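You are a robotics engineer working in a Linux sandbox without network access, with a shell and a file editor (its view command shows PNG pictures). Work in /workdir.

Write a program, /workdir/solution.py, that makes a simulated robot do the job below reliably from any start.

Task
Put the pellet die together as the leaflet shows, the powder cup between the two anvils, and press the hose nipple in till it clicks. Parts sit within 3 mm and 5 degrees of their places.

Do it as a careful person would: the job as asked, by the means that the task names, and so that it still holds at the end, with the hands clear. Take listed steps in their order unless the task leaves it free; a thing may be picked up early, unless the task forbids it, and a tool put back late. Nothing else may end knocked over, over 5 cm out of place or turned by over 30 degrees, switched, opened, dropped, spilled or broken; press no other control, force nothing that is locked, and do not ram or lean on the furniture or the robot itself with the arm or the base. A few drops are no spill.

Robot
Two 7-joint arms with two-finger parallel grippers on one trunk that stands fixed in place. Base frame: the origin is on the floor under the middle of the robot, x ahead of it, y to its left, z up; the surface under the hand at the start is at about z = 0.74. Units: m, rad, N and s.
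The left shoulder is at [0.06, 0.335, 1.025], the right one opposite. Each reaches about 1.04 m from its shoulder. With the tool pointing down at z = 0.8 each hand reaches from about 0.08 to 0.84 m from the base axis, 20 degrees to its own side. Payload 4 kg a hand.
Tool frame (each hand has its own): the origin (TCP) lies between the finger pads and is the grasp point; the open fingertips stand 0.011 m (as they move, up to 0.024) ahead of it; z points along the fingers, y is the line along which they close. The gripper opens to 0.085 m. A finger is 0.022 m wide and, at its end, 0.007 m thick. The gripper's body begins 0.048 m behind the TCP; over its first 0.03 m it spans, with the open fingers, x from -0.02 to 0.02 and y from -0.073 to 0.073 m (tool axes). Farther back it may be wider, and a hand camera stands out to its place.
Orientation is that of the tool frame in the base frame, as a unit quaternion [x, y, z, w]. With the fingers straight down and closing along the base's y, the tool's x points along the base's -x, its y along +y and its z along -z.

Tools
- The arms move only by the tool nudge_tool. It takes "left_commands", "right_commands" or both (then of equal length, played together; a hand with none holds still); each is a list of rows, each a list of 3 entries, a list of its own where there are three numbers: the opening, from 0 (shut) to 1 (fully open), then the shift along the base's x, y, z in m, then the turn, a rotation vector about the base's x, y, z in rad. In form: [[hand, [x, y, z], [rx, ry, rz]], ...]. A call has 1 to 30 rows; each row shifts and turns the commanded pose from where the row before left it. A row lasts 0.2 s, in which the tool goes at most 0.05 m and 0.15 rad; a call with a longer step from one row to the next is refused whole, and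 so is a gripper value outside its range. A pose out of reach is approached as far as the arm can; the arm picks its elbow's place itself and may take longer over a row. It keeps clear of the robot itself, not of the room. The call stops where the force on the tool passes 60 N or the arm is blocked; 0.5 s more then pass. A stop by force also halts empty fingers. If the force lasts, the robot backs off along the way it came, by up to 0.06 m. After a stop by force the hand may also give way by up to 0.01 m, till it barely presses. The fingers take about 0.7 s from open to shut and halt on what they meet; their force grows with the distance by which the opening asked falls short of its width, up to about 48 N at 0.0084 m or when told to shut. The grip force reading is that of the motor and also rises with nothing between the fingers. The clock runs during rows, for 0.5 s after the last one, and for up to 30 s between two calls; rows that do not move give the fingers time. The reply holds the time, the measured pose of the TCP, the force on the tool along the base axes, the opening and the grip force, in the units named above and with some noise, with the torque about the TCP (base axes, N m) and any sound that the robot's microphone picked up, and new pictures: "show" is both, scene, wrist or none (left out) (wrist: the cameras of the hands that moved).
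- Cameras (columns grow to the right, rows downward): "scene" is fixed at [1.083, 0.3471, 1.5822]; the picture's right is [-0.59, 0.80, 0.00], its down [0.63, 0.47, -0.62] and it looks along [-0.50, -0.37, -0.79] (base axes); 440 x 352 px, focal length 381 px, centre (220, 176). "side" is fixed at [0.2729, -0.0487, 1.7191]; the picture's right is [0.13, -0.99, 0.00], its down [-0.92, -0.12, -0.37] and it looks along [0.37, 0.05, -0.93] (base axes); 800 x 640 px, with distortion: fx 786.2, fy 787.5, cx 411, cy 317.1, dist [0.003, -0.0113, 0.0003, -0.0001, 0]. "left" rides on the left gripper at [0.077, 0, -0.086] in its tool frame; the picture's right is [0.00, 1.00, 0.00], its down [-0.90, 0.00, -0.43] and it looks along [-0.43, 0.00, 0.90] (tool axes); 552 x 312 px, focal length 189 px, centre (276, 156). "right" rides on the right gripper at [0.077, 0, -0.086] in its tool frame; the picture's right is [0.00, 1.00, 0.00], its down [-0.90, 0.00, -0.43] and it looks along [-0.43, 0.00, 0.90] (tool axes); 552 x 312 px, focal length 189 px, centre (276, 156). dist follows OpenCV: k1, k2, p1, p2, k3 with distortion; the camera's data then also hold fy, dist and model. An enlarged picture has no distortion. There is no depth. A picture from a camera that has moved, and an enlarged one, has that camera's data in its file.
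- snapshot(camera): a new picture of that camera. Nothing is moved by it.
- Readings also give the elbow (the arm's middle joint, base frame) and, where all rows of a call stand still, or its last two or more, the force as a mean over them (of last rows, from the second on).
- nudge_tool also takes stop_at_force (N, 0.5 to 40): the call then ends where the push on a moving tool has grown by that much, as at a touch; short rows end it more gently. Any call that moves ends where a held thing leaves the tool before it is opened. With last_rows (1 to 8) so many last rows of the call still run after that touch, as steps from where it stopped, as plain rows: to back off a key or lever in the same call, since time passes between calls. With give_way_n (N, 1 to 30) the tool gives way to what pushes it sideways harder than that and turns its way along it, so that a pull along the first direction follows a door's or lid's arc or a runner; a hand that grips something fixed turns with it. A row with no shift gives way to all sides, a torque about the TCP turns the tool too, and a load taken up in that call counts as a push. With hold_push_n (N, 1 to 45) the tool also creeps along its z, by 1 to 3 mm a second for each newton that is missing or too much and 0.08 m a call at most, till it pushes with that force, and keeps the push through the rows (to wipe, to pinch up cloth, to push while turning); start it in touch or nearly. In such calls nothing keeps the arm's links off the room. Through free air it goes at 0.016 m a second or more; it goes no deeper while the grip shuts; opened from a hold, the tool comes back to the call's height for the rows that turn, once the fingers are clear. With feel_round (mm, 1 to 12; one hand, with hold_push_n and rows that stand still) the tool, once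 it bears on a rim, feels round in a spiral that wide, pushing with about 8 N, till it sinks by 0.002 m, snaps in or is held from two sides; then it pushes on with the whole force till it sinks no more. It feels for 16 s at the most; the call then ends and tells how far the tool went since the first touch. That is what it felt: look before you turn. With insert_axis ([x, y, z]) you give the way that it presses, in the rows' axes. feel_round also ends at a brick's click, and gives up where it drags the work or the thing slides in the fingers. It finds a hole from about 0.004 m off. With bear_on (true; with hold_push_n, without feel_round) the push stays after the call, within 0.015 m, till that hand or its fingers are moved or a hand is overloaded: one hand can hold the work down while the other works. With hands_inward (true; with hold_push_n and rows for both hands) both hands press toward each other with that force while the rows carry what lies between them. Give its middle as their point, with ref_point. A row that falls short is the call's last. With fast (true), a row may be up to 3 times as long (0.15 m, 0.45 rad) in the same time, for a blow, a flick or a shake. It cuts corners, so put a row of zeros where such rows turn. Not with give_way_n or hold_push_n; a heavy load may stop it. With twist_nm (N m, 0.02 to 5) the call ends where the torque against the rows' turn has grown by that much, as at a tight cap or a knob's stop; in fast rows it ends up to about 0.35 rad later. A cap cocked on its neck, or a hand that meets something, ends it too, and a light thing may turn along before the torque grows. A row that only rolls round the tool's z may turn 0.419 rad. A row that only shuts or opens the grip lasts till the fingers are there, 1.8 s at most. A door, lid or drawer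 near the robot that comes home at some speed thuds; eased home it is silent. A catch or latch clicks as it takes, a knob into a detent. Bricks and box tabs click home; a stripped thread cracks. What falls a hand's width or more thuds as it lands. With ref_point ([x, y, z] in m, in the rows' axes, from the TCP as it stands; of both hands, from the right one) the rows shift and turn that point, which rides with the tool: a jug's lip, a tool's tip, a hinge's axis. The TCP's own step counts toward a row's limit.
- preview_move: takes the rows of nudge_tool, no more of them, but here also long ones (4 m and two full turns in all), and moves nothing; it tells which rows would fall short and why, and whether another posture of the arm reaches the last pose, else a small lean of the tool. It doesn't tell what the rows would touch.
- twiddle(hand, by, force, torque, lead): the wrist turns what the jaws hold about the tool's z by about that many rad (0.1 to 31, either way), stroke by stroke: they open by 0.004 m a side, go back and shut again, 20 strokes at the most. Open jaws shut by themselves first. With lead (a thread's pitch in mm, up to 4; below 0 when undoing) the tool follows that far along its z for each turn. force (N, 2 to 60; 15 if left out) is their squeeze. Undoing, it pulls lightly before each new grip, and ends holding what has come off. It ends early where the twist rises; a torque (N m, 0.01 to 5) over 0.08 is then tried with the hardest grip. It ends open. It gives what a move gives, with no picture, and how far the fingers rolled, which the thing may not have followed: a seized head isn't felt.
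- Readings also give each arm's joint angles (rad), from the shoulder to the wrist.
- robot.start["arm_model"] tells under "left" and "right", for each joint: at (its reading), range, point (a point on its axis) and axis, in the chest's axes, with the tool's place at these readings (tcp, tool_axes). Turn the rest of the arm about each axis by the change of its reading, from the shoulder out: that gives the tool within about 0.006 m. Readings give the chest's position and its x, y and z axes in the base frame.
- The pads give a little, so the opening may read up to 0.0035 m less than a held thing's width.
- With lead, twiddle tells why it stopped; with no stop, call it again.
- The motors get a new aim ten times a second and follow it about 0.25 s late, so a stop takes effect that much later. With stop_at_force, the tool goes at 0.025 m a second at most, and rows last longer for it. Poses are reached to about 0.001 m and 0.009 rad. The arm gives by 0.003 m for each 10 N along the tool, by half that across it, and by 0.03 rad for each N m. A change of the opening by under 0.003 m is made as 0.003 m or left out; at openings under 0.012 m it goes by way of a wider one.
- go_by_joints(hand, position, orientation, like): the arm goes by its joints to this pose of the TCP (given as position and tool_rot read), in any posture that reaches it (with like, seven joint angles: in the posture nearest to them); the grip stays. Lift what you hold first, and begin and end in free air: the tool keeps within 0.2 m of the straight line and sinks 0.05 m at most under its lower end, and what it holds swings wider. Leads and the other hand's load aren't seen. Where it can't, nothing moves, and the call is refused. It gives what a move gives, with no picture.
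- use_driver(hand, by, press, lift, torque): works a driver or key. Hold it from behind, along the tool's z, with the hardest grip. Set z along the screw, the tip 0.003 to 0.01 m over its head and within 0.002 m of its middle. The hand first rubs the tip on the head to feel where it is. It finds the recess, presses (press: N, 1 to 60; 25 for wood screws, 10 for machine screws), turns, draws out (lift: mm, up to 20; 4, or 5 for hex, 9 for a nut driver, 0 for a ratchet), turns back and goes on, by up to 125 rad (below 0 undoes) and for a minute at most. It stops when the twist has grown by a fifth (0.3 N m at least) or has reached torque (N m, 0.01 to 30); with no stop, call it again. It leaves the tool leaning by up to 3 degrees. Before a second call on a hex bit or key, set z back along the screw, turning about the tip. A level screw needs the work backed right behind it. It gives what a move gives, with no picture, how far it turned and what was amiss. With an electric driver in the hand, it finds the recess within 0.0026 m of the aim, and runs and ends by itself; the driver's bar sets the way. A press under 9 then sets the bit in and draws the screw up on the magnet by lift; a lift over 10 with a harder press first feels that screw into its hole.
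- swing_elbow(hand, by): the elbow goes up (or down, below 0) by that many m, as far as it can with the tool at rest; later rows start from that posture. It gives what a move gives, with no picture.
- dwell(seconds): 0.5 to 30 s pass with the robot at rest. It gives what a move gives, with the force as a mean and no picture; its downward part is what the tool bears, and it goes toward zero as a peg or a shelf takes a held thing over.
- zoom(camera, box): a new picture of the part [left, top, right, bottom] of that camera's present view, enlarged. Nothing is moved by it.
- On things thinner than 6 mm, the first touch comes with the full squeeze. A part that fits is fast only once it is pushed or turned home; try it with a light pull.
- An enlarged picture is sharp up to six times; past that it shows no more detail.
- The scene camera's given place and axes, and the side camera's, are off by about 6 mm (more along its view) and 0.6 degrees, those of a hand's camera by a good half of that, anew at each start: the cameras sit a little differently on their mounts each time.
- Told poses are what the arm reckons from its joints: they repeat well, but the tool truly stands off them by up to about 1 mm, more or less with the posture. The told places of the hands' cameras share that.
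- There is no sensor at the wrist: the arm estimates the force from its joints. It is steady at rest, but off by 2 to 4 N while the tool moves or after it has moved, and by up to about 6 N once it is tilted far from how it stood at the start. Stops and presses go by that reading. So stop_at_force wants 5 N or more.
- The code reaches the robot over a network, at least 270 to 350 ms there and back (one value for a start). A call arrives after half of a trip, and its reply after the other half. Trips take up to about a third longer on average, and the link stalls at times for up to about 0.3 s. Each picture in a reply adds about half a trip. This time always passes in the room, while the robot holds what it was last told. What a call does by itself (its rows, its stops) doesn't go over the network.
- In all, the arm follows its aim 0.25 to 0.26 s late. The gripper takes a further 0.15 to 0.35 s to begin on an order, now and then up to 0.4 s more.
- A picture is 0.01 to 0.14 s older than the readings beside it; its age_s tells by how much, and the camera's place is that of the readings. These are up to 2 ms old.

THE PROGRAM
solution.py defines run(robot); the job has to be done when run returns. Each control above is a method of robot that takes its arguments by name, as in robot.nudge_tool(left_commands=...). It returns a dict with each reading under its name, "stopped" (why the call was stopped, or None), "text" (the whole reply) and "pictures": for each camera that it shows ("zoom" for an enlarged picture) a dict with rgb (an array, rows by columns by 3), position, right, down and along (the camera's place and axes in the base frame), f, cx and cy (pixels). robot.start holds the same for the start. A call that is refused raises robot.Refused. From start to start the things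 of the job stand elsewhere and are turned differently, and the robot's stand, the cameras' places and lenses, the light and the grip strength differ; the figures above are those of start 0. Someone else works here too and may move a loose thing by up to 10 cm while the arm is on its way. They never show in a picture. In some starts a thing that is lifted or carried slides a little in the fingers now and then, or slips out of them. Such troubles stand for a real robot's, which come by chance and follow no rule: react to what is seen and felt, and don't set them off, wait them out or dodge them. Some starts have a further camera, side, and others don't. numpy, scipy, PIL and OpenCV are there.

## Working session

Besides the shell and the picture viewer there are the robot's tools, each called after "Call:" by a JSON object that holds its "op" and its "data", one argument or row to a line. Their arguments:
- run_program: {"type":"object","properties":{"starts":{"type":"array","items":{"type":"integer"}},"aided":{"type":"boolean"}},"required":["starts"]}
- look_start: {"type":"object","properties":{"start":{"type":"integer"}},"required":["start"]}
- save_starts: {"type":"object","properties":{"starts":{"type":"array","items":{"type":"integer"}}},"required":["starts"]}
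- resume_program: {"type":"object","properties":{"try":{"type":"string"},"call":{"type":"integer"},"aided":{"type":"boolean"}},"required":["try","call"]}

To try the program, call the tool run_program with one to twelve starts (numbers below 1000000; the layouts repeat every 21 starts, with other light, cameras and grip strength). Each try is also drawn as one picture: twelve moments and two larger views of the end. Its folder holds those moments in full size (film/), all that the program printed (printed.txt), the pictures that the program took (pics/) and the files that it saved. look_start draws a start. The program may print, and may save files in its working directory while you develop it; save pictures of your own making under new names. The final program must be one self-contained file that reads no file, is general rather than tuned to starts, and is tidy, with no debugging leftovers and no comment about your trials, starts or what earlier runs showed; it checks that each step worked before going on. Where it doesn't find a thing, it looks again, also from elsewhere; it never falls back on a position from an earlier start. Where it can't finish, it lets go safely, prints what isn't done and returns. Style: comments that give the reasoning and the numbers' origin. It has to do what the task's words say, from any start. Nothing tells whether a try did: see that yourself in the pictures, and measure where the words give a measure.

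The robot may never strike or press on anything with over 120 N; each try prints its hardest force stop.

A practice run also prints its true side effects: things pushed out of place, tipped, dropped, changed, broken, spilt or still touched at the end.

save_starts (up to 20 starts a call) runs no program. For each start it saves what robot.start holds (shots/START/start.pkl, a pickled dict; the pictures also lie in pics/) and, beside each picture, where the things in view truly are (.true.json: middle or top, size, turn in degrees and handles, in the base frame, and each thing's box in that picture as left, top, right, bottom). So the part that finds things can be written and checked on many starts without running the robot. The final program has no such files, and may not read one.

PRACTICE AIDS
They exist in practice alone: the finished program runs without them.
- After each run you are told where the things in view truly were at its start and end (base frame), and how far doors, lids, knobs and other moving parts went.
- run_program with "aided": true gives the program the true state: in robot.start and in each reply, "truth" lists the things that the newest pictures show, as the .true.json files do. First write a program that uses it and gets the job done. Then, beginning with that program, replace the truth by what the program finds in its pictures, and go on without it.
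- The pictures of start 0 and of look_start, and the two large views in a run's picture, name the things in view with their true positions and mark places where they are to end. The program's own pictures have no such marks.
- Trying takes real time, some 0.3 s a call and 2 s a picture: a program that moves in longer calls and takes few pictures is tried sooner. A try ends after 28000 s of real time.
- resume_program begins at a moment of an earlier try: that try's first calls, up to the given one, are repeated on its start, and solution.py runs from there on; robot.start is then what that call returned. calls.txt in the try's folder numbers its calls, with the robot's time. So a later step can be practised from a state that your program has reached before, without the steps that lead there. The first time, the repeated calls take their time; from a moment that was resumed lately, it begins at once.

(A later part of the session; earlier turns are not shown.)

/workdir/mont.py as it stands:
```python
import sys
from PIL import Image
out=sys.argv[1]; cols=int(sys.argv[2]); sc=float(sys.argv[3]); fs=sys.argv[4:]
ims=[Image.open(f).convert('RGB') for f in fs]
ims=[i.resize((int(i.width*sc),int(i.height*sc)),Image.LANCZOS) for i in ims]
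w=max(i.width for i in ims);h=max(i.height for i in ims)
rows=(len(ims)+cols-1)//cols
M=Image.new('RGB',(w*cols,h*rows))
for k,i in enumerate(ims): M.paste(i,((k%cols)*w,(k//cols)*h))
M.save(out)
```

View /workdir/v/a.png

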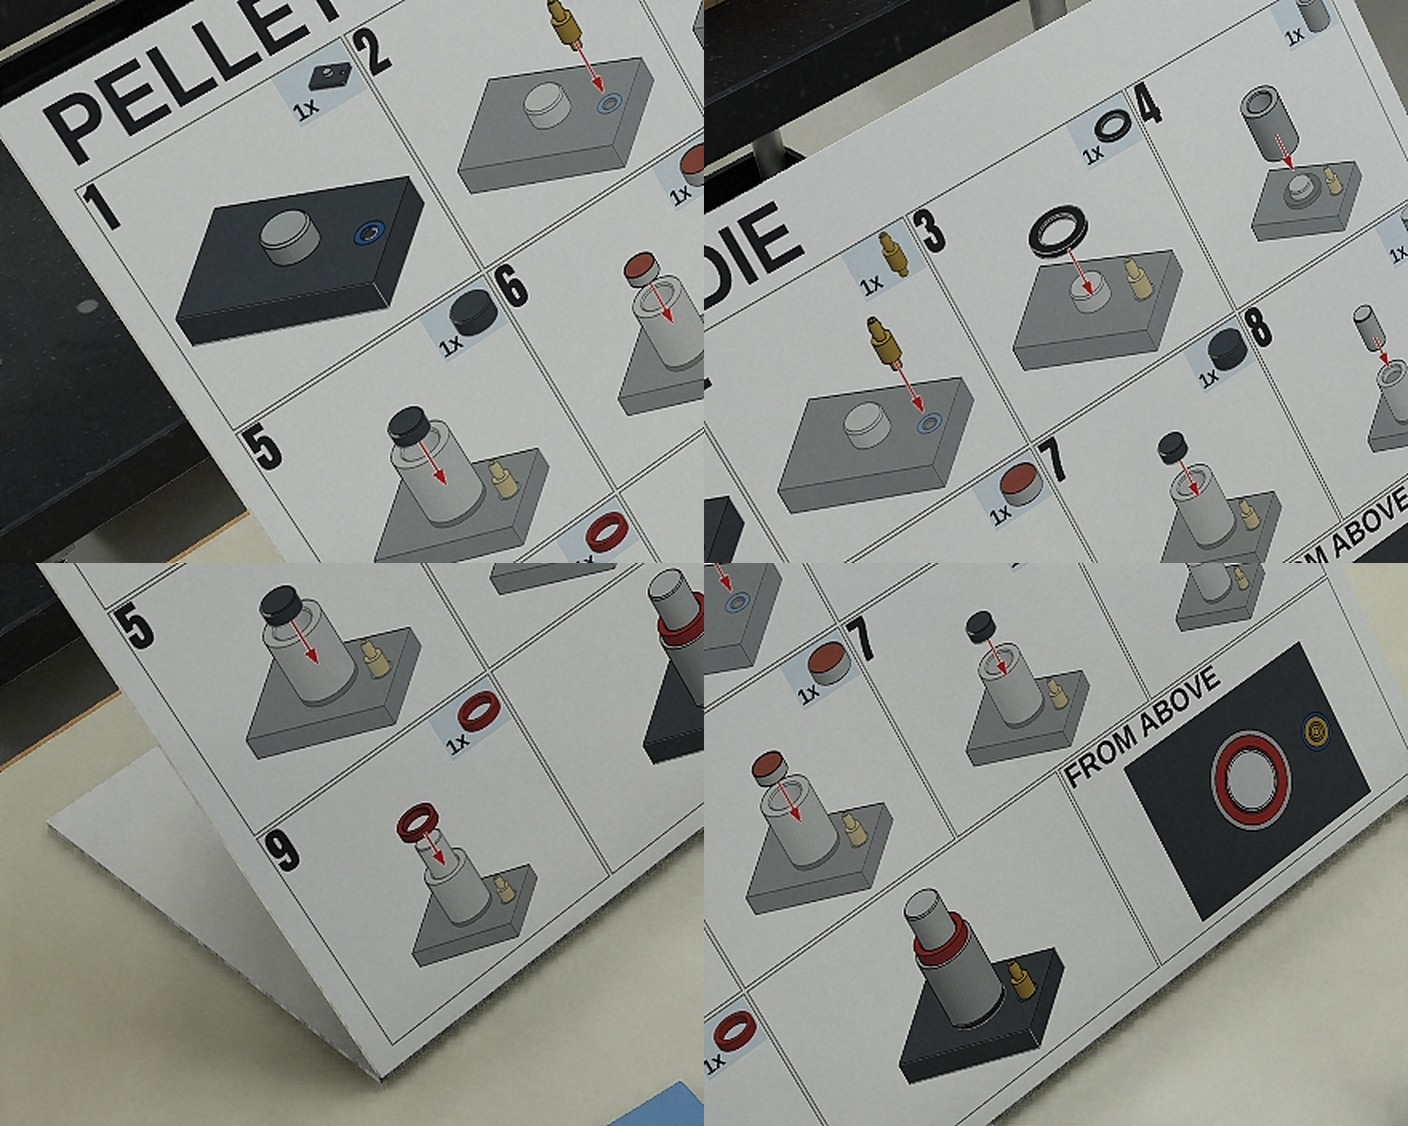

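View /workdir/v/b.png

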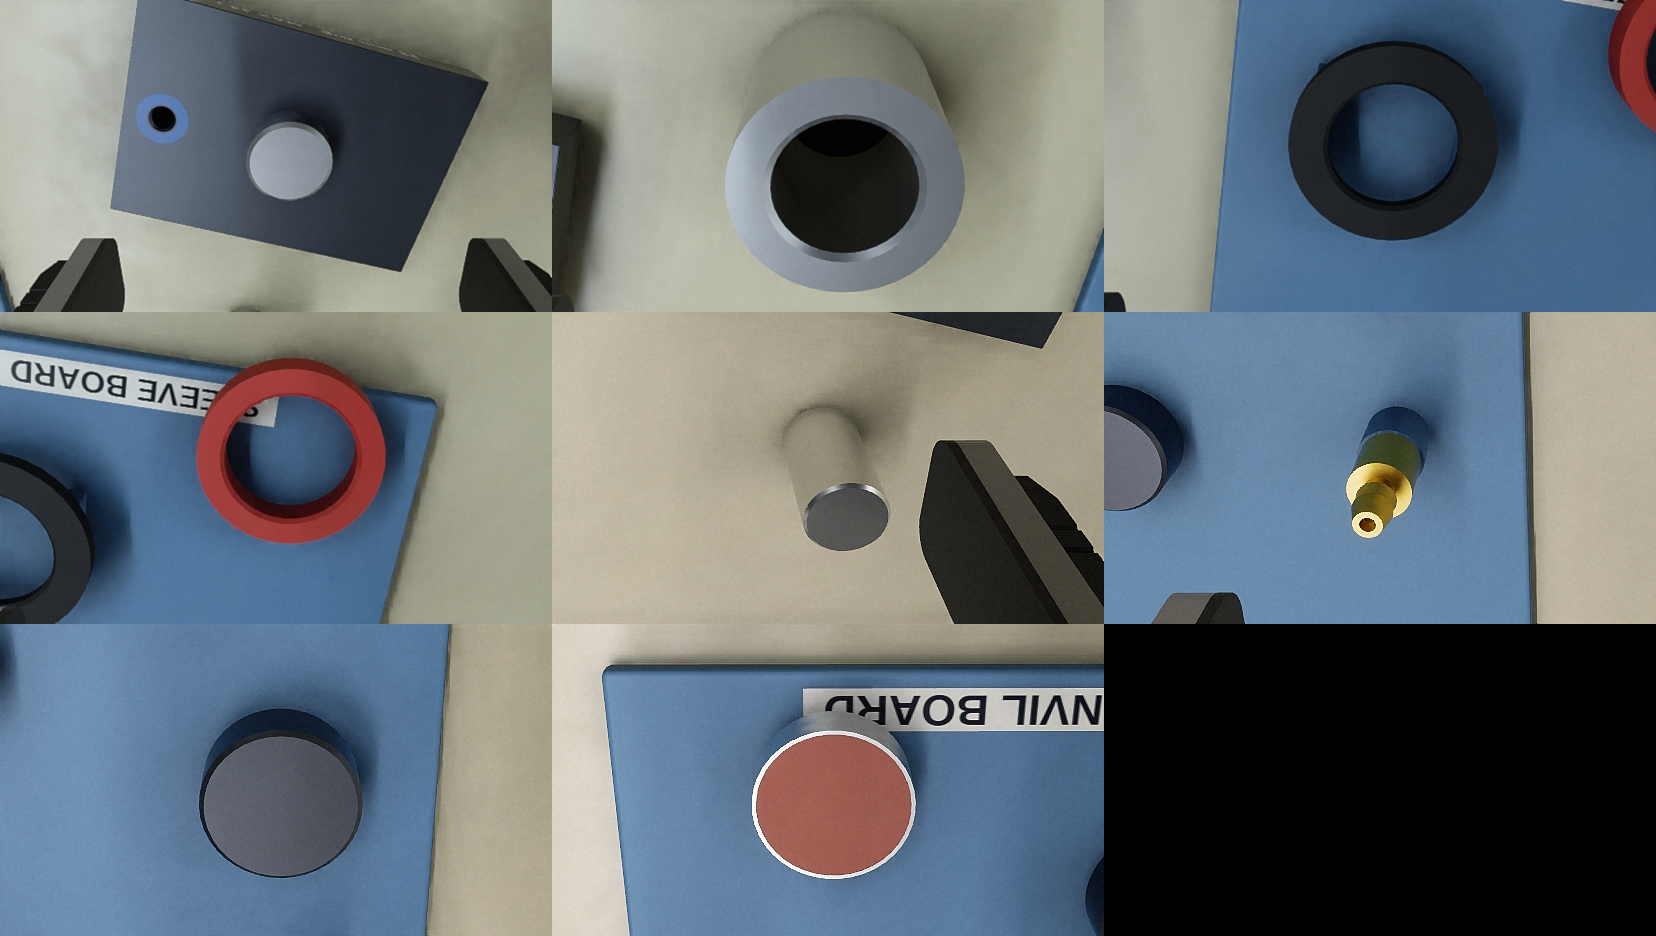

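```bash
cd /workdir; head -c 900 runs/004_start4/printed.txt; echo; cat runs/004_start4/pics/006_zoom.json; ls runs/004_start4/pics | head -20; python3 mont.py v/a.png 4 0.55 $(for i in 1 2 3 5 6 9 11 12 14 15 18 20; do echo shots/$i/pics/000_side.png; done)
```

```text
[{'name': 'die base', 'centre': [0.696, 0.068, 0.758], 'size': [0.13, 0.09, 0.036], 'yaw': -105.0, 'tilt': 0, 'foot_top_z': [0.74, 0.776]}, {'name': 'base seal', 'centre': [0.709, 0.34, 0.756], 'size': [0.052, 0.052, 0.005], 'yaw': -99.0, 'tilt': 0, 'foot_top_z': [0.754, 0.759]}, {'name': 'die sleeve', 'centre': [0.665, 0.216, 0.769], 'size': [0.052, 0.052, 0.058], 'yaw': 144.0, 'tilt': 0, 'foot_top_z': [0.74, 0.798]}, {'name': 'sealing collar', 'centre': [0.686, 0.417, 0.751], 'size': [0.046, 0.046, 0.01], 'yaw': 104.0, 'tilt': 0, 'foot_top_z': [0.746, 0.756]}, {'name': 'die anvil', 'centre': [0.705, -0.108, 0.753], 'size': [0.032, 0.032, 0.014], 'yaw': -90.0, 'tilt': 0, 'foot_top_z': [0.746, 0.76]}, {'name': 'die anvil', 'centre': [0.765, -0.185, 0.753], 'size': [0.032, 0.032, 0.014], 'yaw': -90.0, 'tilt': 0, 'foot_top_z': [0.746, 0.76]}, {'name': 'garnet powder cup', 'centre': [0.679,
{"position": [0.6189, 0.0678, 0.9347], "right": [0.0021, 1.0, 0.0008], "down": [0.9033, -0.0022, 0.4289], "along": [0.4289, -0.0001, -0.9033], "f": 473.1, "cx": 275.5, "cy": 168.5, "age_s": 0.039}000_left.json
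000_left.png
000_right.json
000_right.png
000_scene.json
000_scene.png
000_side.json
000_side.png
001_zoom.json
001_zoom.png
002_zoom.json
002_zoom.png
003_zoom.json
003_zoom.png
004_zoom.json
004_zoom.png
006_zoom.json
006_zoom.png
009_zoom.json
009_zoom.png
```

View /workdir/v/a.png

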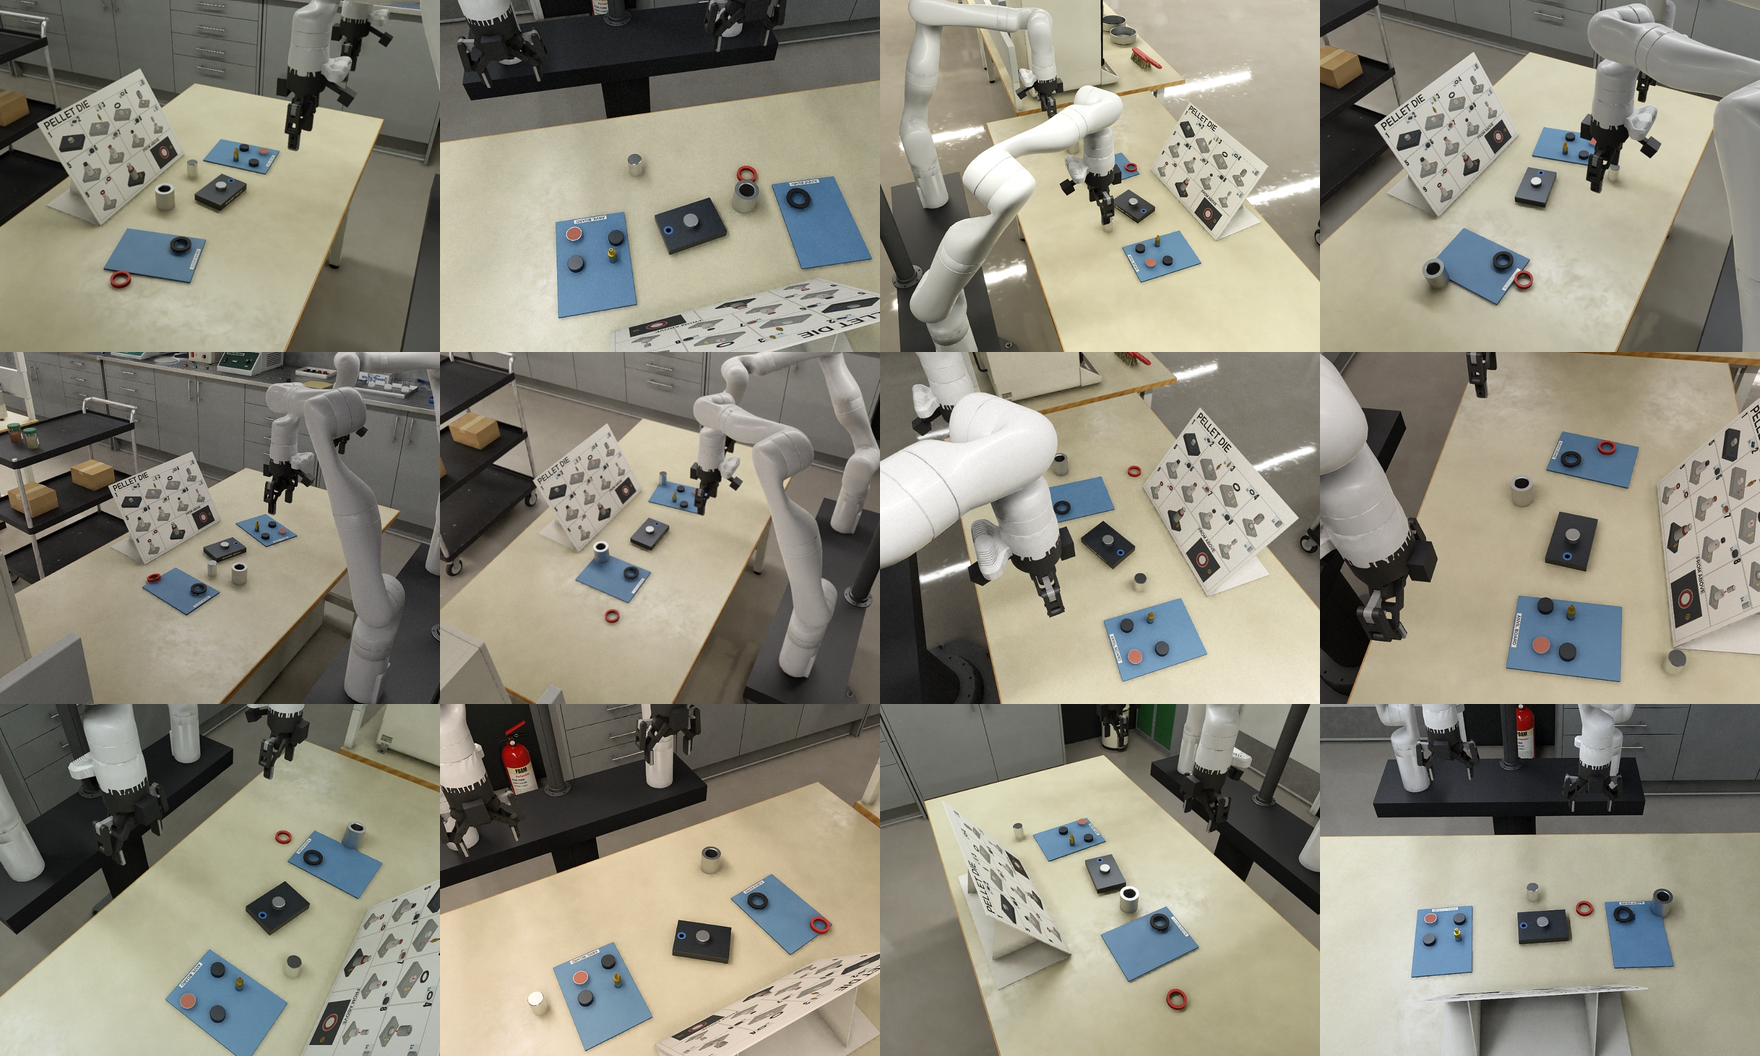

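```bash
cd /workdir; cat > lib0.py <<'E'
import numpy as np
from scipy.spatial.transform import Rotation as Rot
np.set_printoptions(precision=4,suppress=True,linewidth=200)
def att(h,t): return Rot.from_euler('ZYX',[h,-t,np.pi])
SH={'left':np.array([.06,.335,1.025]),'right':np.array([.06,-.335,1.025])}
def tip(w): return 0.011+np.sqrt(.0575**2-(w/2-.0057)**2)-.044
class Arm:
    def __init__(s,robot,side):
        s.robot,s.side=robot,side; s.take(robot.start); s.grip=min(1.,s.opening/0.085)
    def take(s,r):
        s.r=r
        if s.side+'_position' in r:
            s.p=np.array(r[s.side+'_position']); s.R=Rot.from_quat(r[s.side+'_tool_rot']); s.f=np.array(r[s.side+'_contact_force']); s.opening=r[s.side+'_opening']
    def rows(s,rows,**k):
        r=s.robot.nudge_tool(**{s.side+'_commands':rows},**k); s.take(r)
        ex=[l for l in r['text'].split('\n') if not any(l.startswith(a) for a in ('clock','left_','right_','chest')) and 'joints allow' not in l]
        if ex or r['stopped']: print('  !',r['stopped'],ex)
        return r
    def say(s,m=''): print(m,s.side,'t',s.r['clock'],'p',s.p,'f',s.f,'open',s.opening,'gf',s.r[s.side+'_grip_force'])
    def move(s,p,R=None,w=None,step=0.03,**k):
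        if w is not None: s.grip=w/.085
        R=R if R is not None else s.R
        d=np.array(p)-s.p; w=(R*s.R.inv()).as_rotvec()
        n=max(1,int(np.ceil(max(np.linalg.norm(d)/step,np.linalg.norm(w)/0.14))))
        rows=[[s.grip,list(d/n),list(w/n)]]*n
        for i in range(0,n,30):
            r=s.rows(rows[i:i+30],**k)
            if r['stopped']: break
        print('    err',(s.p-p)*1000,np.degrees((s.R*R.inv()).as_rotvec()))
        return r
    def jaw(s,w):
        s.grip=w/.085; s.rows([[s.grip,[0,0,0],[0,0,0]]]); s.say('jaw')
    def flip(s):
        z=s.R.apply([0,0,1.]); s.rows([[s.grip,[0,0,0],list(z*np.pi/8)]]*8)
    def cam(s):
        M=s.R.as_matrix()
        return dict(position=s.p+M@[0.077,0,-0.086],right=M@[0,1,0],down=M@[-.9026,0,-.4303],along=M@[-.4303,0,.9026],f=189.3,cx=276,cy=156)
    def zoom(s,P,z):
        c=s.cam(); d=np.array(P)-c['position']; u=c['cx']+c['f']*(d@c['right'])/(d@c['along']); v=c['cy']+c['f']*(d@c['down'])/(d@c['along'])
        return s.robot.zoom(camera=s.side,box=[u-276/z,v-156/z,u+276/z,v+156/z])
    def head(s,P):
        d=np.array(P)-SH[s.side]; return np.arctan2(d[1],d[0])
def truth(r):
    o={}
    for t in r['truth']: o.setdefault(t['name'],[]).append(t)
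    return o
def show(r,*names):
    for t in r.get('truth',[]):
        if not names or any(n in t['name'] for n in names): print('   T',t['name'],t['centre'],t['yaw'],t['tilt'],t['foot_top_z'])
def szoom(robot,cam,P,z=6):
    c=robot.start['pictures'][cam]; h,w=c['rgb'].shape[:2]
    d=np.array(P)-c['position']; u=c['cx']+c['f']*(d@c['right'])/(d@c['along']); v=c['cy']+c['f']*(d@c['down'])/(d@c['along'])
    return robot.zoom(camera=cam,box=[u-w/2/z,v-h/2/z,u+w/2/z,v+h/2/z])
def tcp_for(P,R,w,ahead):
    # TCP so that the low finger corner is `ahead` behind point P at P's height
    fw=R.apply([1,0,0.]); fw[2]=0; fw/=np.linalg.norm(fw)
    return np.array(P)-fw*ahead-R.apply([-.011,0,tip(w)])
E
cat lib0.py > solution.py; cat >> solution.py <<'E'
def run(robot):
    T=truth(robot.start)
    L,R=Arm(robot,'left'),Arm(robot,'right')
    L.flip(); R.flip(); L.say(); R.say()
    th=np.radians(20)
    L.move([.62,.3,.98],att(0,np.radians(25.5))); R.move([.62,-.25,.98],att(0,np.radians(25.5)))
    print(R.r['text'])
    robot.snapshot(camera='left'); robot.snapshot(camera='right')
    B=np.array(T['die base'][0]['centre']); by=np.radians(T['die base'][0]['yaw']); u=np.array([np.cos(by),np.sin(by),0])
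    N=np.array(T['hose nipple'][0]['centre'])
    Q=att(R.head(N),th)
    G=tcp_for([N[0],N[1],0.762],Q,.016,.006)
    R.move(G+[0,0,.06],Q,w=.035); R.zoom([N[0],N[1],.78],5)
    R.move(G+[0,0,.06],Q)
    R.move(G,Q,step=.01); R.say(); R.zoom([N[0],N[1],.78],4); szoom(robot,'side',N)
    R.jaw(0.); R.zoom([N[0],N[1],.78],4)
    R.move(G+[0,0,.06],Q,step=.01); R.say('lifted'); r=R.zoom([N[0],N[1],.84],4); show(r,'nipple')
    H=B+u*.048
    Q=att(R.head(H),th)
    G=tcp_for([H[0],H[1],0.762],Q,.016,.006)
    R.move(G+[0,0,.06]-u*0+[-.03,0,0],Q); R.zoom([H[0],H[1],.76],3); r=R.zoom([H[0],H[1],.76],6); show(r,'nipple','base')
    for dz in (.0003,.0003,.0003,-.0002):
        R.rows([[R.grip,[dz,dz,0],[0,0,0]]]); R.say('small')
    R.move(G+[0,0,.02],Q);R.move(G+[0,0,.02],Q); R.move(G+[0,0,.02],Q); r=szoom(robot,'side',H); show(r,'nipple')
    R.move(G+[0,0,-.004],Q,step=.002,stop_at_force=8); R.say('touch'); r=szoom(robot,'side',H); show(r,'nipple')
E
```

```text
(no output)
```

Call:
{"op": "run_program", "data": {
  "starts": [4],
  "aided": true
}}

```text
start 4: the program ran to its end; ended at 35 s after 29 calls; force stops 0; side effects: die nipple is still touched; picture: runs/005_start4/film.png
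truly, at the start (base frame, m): die base middle [0.696, 0.068, 0.758], turned -105.0 degrees; base seal middle [0.709, 0.34, 0.756], turned -99.0 degrees; die sleeve middle [0.665, 0.216, 0.769], turned 144.0 degrees; sealing collar middle [0.686, 0.417, 0.751], turned 104.0 degrees; die anvil middle [0.705, -0.108, 0.753], turned -90.0 degrees; die anvil middle [0.765, -0.185, 0.753], turned -90.0 degrees; garnet powder cup middle [0.679, -0.179, 0.752], turned 103.0 degrees; die plunger middle [0.811, 0.048, 0.765], turned 121.0 degrees; hose nipple middle [0.765, -0.11, 0.77], turned -90.0 degrees
truly, at the end (base frame, m): die base middle [0.696, 0.068, 0.758], turned -105.0 degrees; base seal middle [0.709, 0.34, 0.756], turned -99.0 degrees; die sleeve middle [0.665, 0.216, 0.769], turned 144.0 degrees; sealing collar middle [0.686, 0.417, 0.751], turned 104.0 degrees; die anvil middle [0.705, -0.108, 0.753], turned -90.0 degrees; die anvil middle [0.765, -0.185, 0.753], turned -90.0 degrees; garnet powder cup middle [0.679, -0.179, 0.752], turned 103.0 degrees; die plunger middle [0.811, 0.048, 0.765], turned 121.0 degrees; hose nipple middle [0.684, 0.021, 0.782], turned -78.0 degrees; anvil board middle [0.76, -0.15, 0.75], turned -90.0 degrees; sleeve board middle [0.766, 0.364, 0.747], turned -99.0 degrees; leaflet middle [1.036, 0.13, 0.873], turned -89.0 degrees
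.0853
left_grip_force: 0.1
left_joint angles: [-0.265, 1.075, -2.08, 1.499, 1.049, 2.046, 3.06]
left_elbow: [0.4111, 0.441, 1.2301]
right_position: [0.6202, -0.2511, 0.9802]
right_tool_rot: [0.976, 0.0, 0.217, 0.002]
right_contact_force: [-3.5, -0.4, 0.8]
right_torque: [0.05, -0.22, 0.23]
right_opening: 0.0853
right_grip_force: 0.1
right_joint angles: [0.745, 0.475, 0.824, 1.705, -0.496, 0.7, 0.26]
right_elbow: [0.2089, -0.202, 1.3969]
right joints allow a turn about the tool's z of: [3.84, -4.014]
chest position: [-0.0001, 0.0, 1.0247]
chest axes: [[1.0, 0.0, 0.0], [0.0, 1.0, 0.0], [0.0, 0.0, 1.0]]
    err [ 0.6365  0.5244 -0.2414] [-0.1586 -0.3026  0.0144]
    err [0.2365 0.5244 0.1586] [ 0.4184 -0.2127  0.0012]
    err [ 0.1365 -0.2756  0.1586] [-0.0051  0.1781  0.066 ]
 right t 16.6 p [ 0.7613 -0.1115  0.7889] f [-2.4 -0.3  1.1] open 0.0352 gf 0.0
jaw right t 19.0 p [ 0.7603 -0.1113  0.7889] f [-1.7 -0.9  0.8] open 0.0156 gf 56.9
    err [ 0.0365 -0.5756  0.0586] [-0.2282  0.1434  0.0267]
lifted right t 21.4 p [ 0.7612 -0.1118  0.8488] f [-0.4 -1.3 -0.2] open 0.0156 gf 56.5
   T hose nipple [0.766, -0.11, 0.83] -90.0 0 [0.81, 0.851]
    err [-0.0809 -0.3362  0.2586] [ 0.1747  0.0305 -0.0837]
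   T die base [0.696, 0.068, 0.758] -105.0 0 [0.74, 0.776]
   T base seal [0.709, 0.34, 0.756] -99.0 0 [0.754, 0.759]
   T hose nipple [0.654, 0.023, 0.831] -78.0 1 [0.81, 0.851]
small right t 25.8 p [0.6501 0.0201 0.849 ] f [-0.7 -0.7  0.3] open 0.0156 gf 56.6
small right t 26.8 p [0.6511 0.0208 0.8489] f [-0.8 -0.7  0.6] open 0.0156 gf 56.9
small right t 27.8 p [0.651  0.0208 0.849 ] f [-0.8 -0.6  0.6] open 0.0156 gf 57.4
small right t 28.8 p [0.651  0.0208 0.849 ] f [-0.8 -0.6  0.7] open 0.0156 gf 57.0
    err [ 0.6191 -0.0362  0.0586] [ 0.0754 -0.1126  0.001 ]
    err [ 0.2191 -0.1362 -0.0414] [-0.1717 -0.0616 -0.0323]
    err [-1.1809  0.2638  0.1586] [-0.1717 -0.0616 -0.0323]
   T hose nipple [0.683, 0.022, 0.79] -78.0 0 [0.77, 0.811]
  ! stopped in row 8 (right hand): the force on the tool changed by as much as was asked; the commanded pose now lies on the row's line, as far along as the tool got ["stopped in row 8 (right hand): the force on the tool changed by as much as was asked; the commanded pose now lies on the row's line, as far along as the tool got"]
    err [-0.5809 -0.6362 15.5586] [0.2066 0.2725 0.0548]
touch right t 34.8 p [0.6795 0.019  0.8003] f [-2.   0.1  1.1] open 0.0156 gf 56.3
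   T hose nipple [0.684, 0.021, 0.782] -78.0 0 [0.761, 0.802]
```

```bash
cd /workdir; head -20 runs/005_start4/printed.txt | cut -c1-400; cat runs/005_start4/calls.txt | tr '\n' ';'; F=(runs/005_start4/pics/0[0-9][0-9]_{right,zoom}.png); python3 - <<'E'
import glob,json,subprocess
fs=[f for f in sorted(glob.glob('runs/005_start4/pics/*.png')) if '/000' not in f]
print(fs)
from PIL import Image
a=[f for f in fs if Image.open(f).width==552]; b=[f for f in fs if f not in a]
subprocess.run(['python3','mont.py','v/a.png','3','1']+a)
subprocess.run(['python3','mont.py','v/b.png','3','.6']+b)
E
```

```text
  ! None ['left hand out of reach, approached as far as the arm can: row 4 (row 4: joint 6, 7 at its end (1 is at the shoulder); short by 0.001 m and 0.157 rad)']
 left t 2.2 p [0.4291 0.1636 1.0713] f [-0.1 -0.1 -1.6] open 0.0853 gf 0.0
 right t 5.8 p [ 0.4098 -0.2078  1.0882] f [-1.5 -1.2 -0.7] open 0.0853 gf 0.0
  ! None ['left hand out of reach, approached as far as the arm can: row 1 (row 1: joint 6, 7 at its end (1 is at the shoulder); short by 0.019 m and 0.14 rad)']
    err [-191.3 -136.5   90.4] [-22.3772  18.9092  97.1108]
    err [ 0.2 -1.1  0.2] [-0.2236  0.43   -0.0506]
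clock: 9.6
left_position: [0.4287, 0.1636, 1.0705]
left_tool_rot: [0.649, 0.76, -0.001, 0.003]
left_contact_force: [0.3, 0.4, -1.5]
left_torque: [-0.06, 0.08, 0.22]
left_opening: 0.0853
left_grip_force: 0.1
left_joint angles: [-0.265, 1.075, -2.08, 1.499, 1.049, 2.046, 3.06]
left_elbow: [0.4111, 0.441, 1.2301]
right_position: [0.6202, -0.2511, 0.9802]
right_tool_rot: [0.976, 0.0, 0.217, 0.002]
right_contact_force: [-3.5, -0.4, 0.8]
right_torque: [0.05, -0.22, 0.23]
right_opening: 0.0853
1 2.2 s nudge_tool;2 5.8 s nudge_tool;3 6.8 s nudge_tool;4 9.6 s nudge_tool;5 9.8 s snapshot;6 10.3 s snapshot;7 12.9 s nudge_tool;8 13.2 s zoom;9 14.3 s nudge_tool;10 16.6 s nudge_tool;11 16.8 s zoom;12 17.3 s zoom;13 19.0 s nudge_tool;14 19.3 s zoom;15 21.4 s nudge_tool;16 21.7 s zoom;17 23.9 s nudge_tool;18 24.1 s zoom;19 24.6 s zoom;20 25.8 s nudge_tool;21 26.8 s nudge_tool;22 27.8 s nudge_tool;23 28.8 s nudge_tool;24 29.9 s nudge_tool;25 31.0 s nudge_tool;26 32.0 s nudge_tool;27 32.3 s zoom;28 34.8 s nudge_tool;29 35.1 s zoom;['runs/005_start4/pics/006_left.png', 'runs/005_start4/pics/007_right.png', 'runs/005_start4/pics/010_zoom.png', 'runs/005_start4/pics/013_zoom.png', 'runs/005_start4/pics/014_zoom.png', 'runs/005_start4/pics/017_zoom.png', 'runs/005_start4/pics/019_zoom.png', 'runs/005_start4/pics/021_zoom.png', 'runs/005_start4/pics/023_zoom.png', 'runs/005_start4/pics/032_zoom.png', 'runs/005_start4/pics/034_zoom.png']
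```

View /workdir/v/a.png

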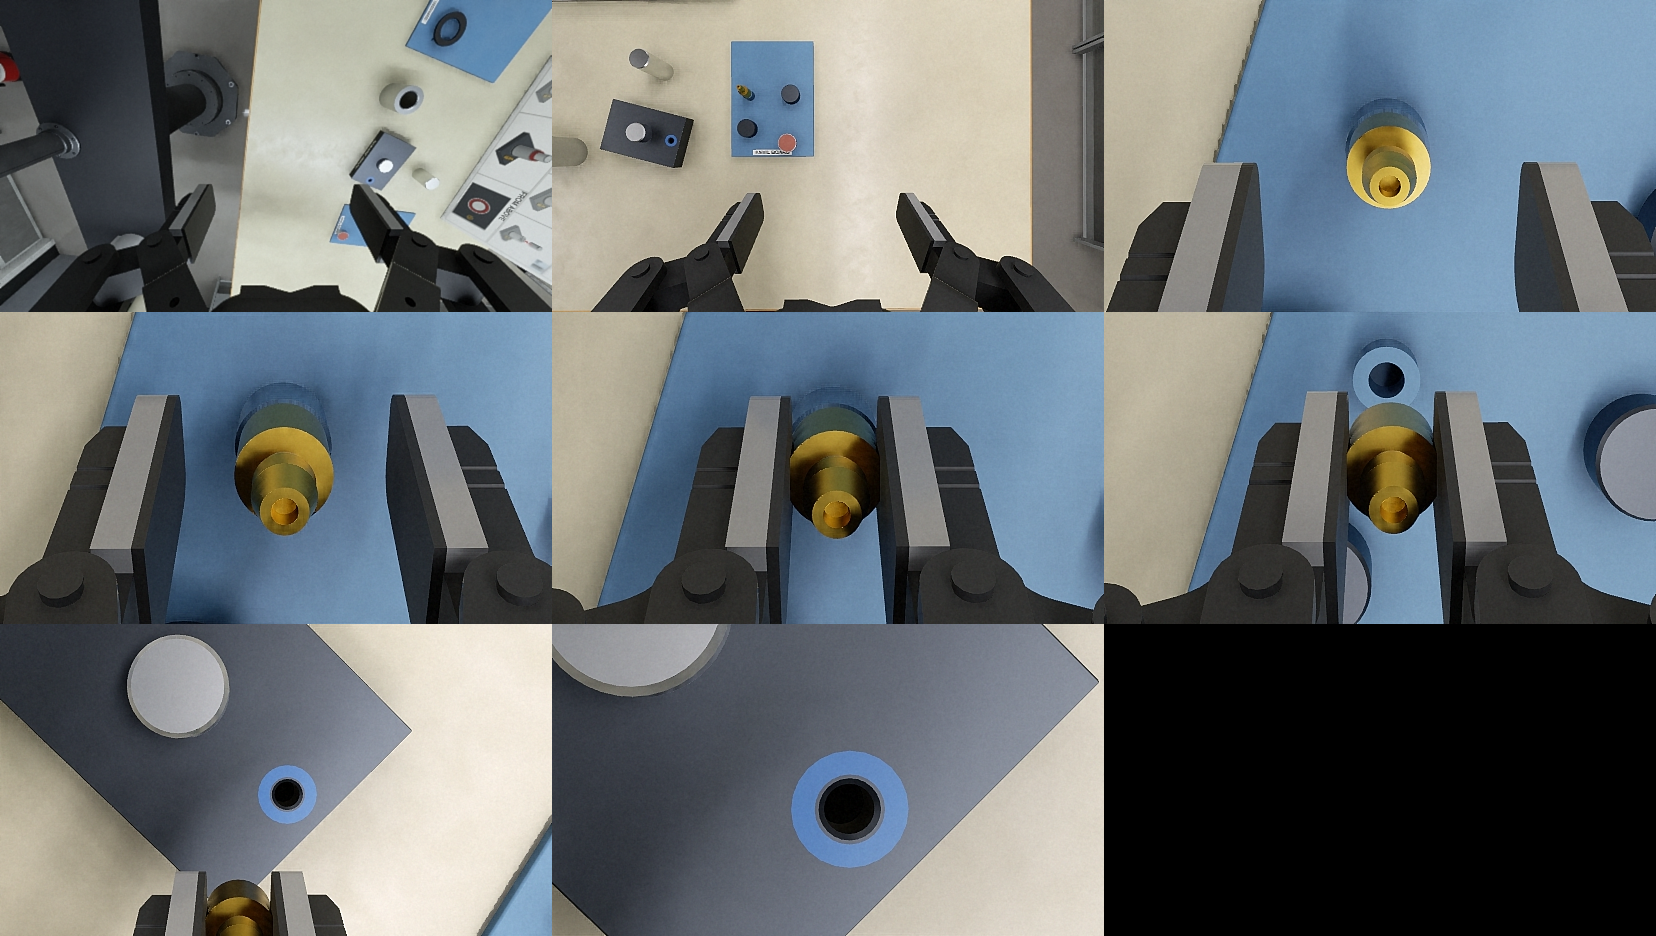

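View /workdir/v/b.png

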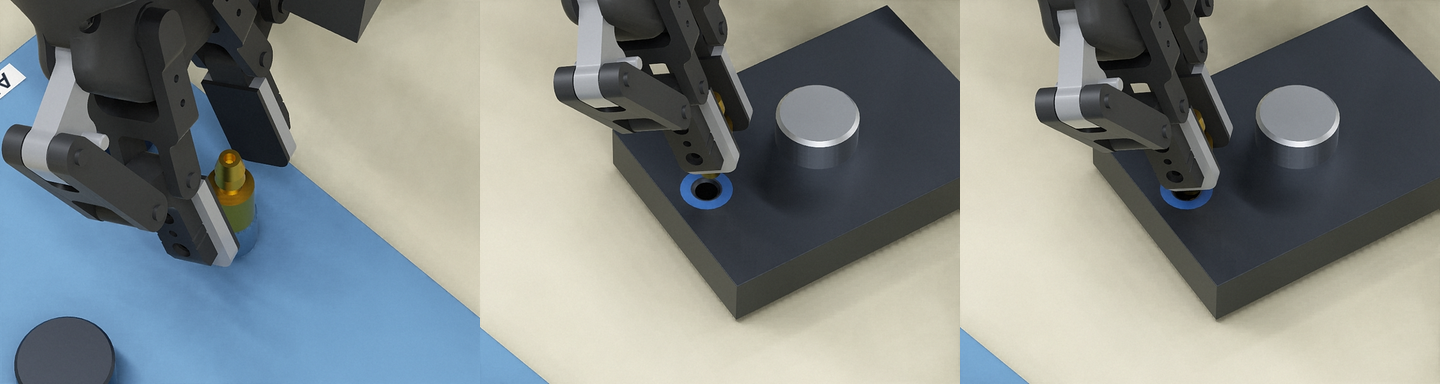

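```bash
cd /workdir; python3 - <<'E'
s=open('lib0.py').read()
s=s.replace("list(z*np.pi/8)","list(z*np.pi/8*(1 if s.side=='right' else -1))").replace("        print('    err',(s.p-p)*1000,np.degrees((s.R*R.inv()).as_rotvec()))\n","        s.err=(s.p-p)*1000\n")
open('lib0.py','w').write(s)
E
cat lib0.py > solution.py; cat >> solution.py <<'E'
import pickle
def run(robot):
    L,R=Arm(robot,'left'),Arm(robot,'right')
    log=[]
    def rec(tag,A,r):
        p=list(r['pictures'].values())[0]
        log.append(dict(tag=tag,side=A.side,pic=p,p=A.p.copy(),q=A.R.as_quat(),open=A.opening,truth=r.get('truth')))
    L.flip(); R.flip()
    L.move([.5,.22,1.06],att(0,np.radians(30))); R.move([.5,-.14,1.06],att(0,np.radians(30)))
    print(R.r['text'])
    T={}
    def upd(r):
        for n,l in truth(r).items():
            if len(l)>=len(T.get(n,[])): T[n]=l
    upd(robot.start)
    for A in (L,R):
        r=robot.zoom(camera=A.side,box=[166,150,386,274]); rec('fingers',A,r)
        r=robot.zoom(camera=A.side,box=[96,0,456,203]); rec('survey',A,r); upd(r)
    def look(A,n,k=0,z=4):
        t=T[n][k]; P=np.array([t['centre'][0],t['centre'][1],t['foot_top_z'][1]])
        h=A.head(P)
        for th in np.radians(np.arange(20,50,2)):
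            Q=att(h,th); G=tcp_for(P+[0,0,.045],Q,.04,.02)
            if np.linalg.norm(G-Q.apply([0,0,.31])-SH[A.side])<.705: break
        A.move([A.p[0],A.p[1],max(A.p[2],.87)])
        A.move([G[0],G[1],.87],Q,w=t['size'][0]+.02 if n!='die base' else .06); r=A.move(G,Q,show='wrist'); rec('wide '+n,A,r)
        rec('near '+n,A,A.zoom(P,z))
    for n,z in (('base seal',3.5),('sealing collar',3.5),('die sleeve',3.5),('die base',2.)): look(L,n,0,z)
    L.move([L.p[0],L.p[1],.9]); L.move([.5,.33,1.0],att(0,.5))
    for n,k,z in (('die plunger',0,5),('hose nipple',0,6),('die anvil',0,5),('garnet powder cup',0,5),('die base',0,2.)): look(R,n,k,z)
    pickle.dump(dict(log=log,T=T),open('log.pkl','wb'))
E
```

```text
(no output)
```

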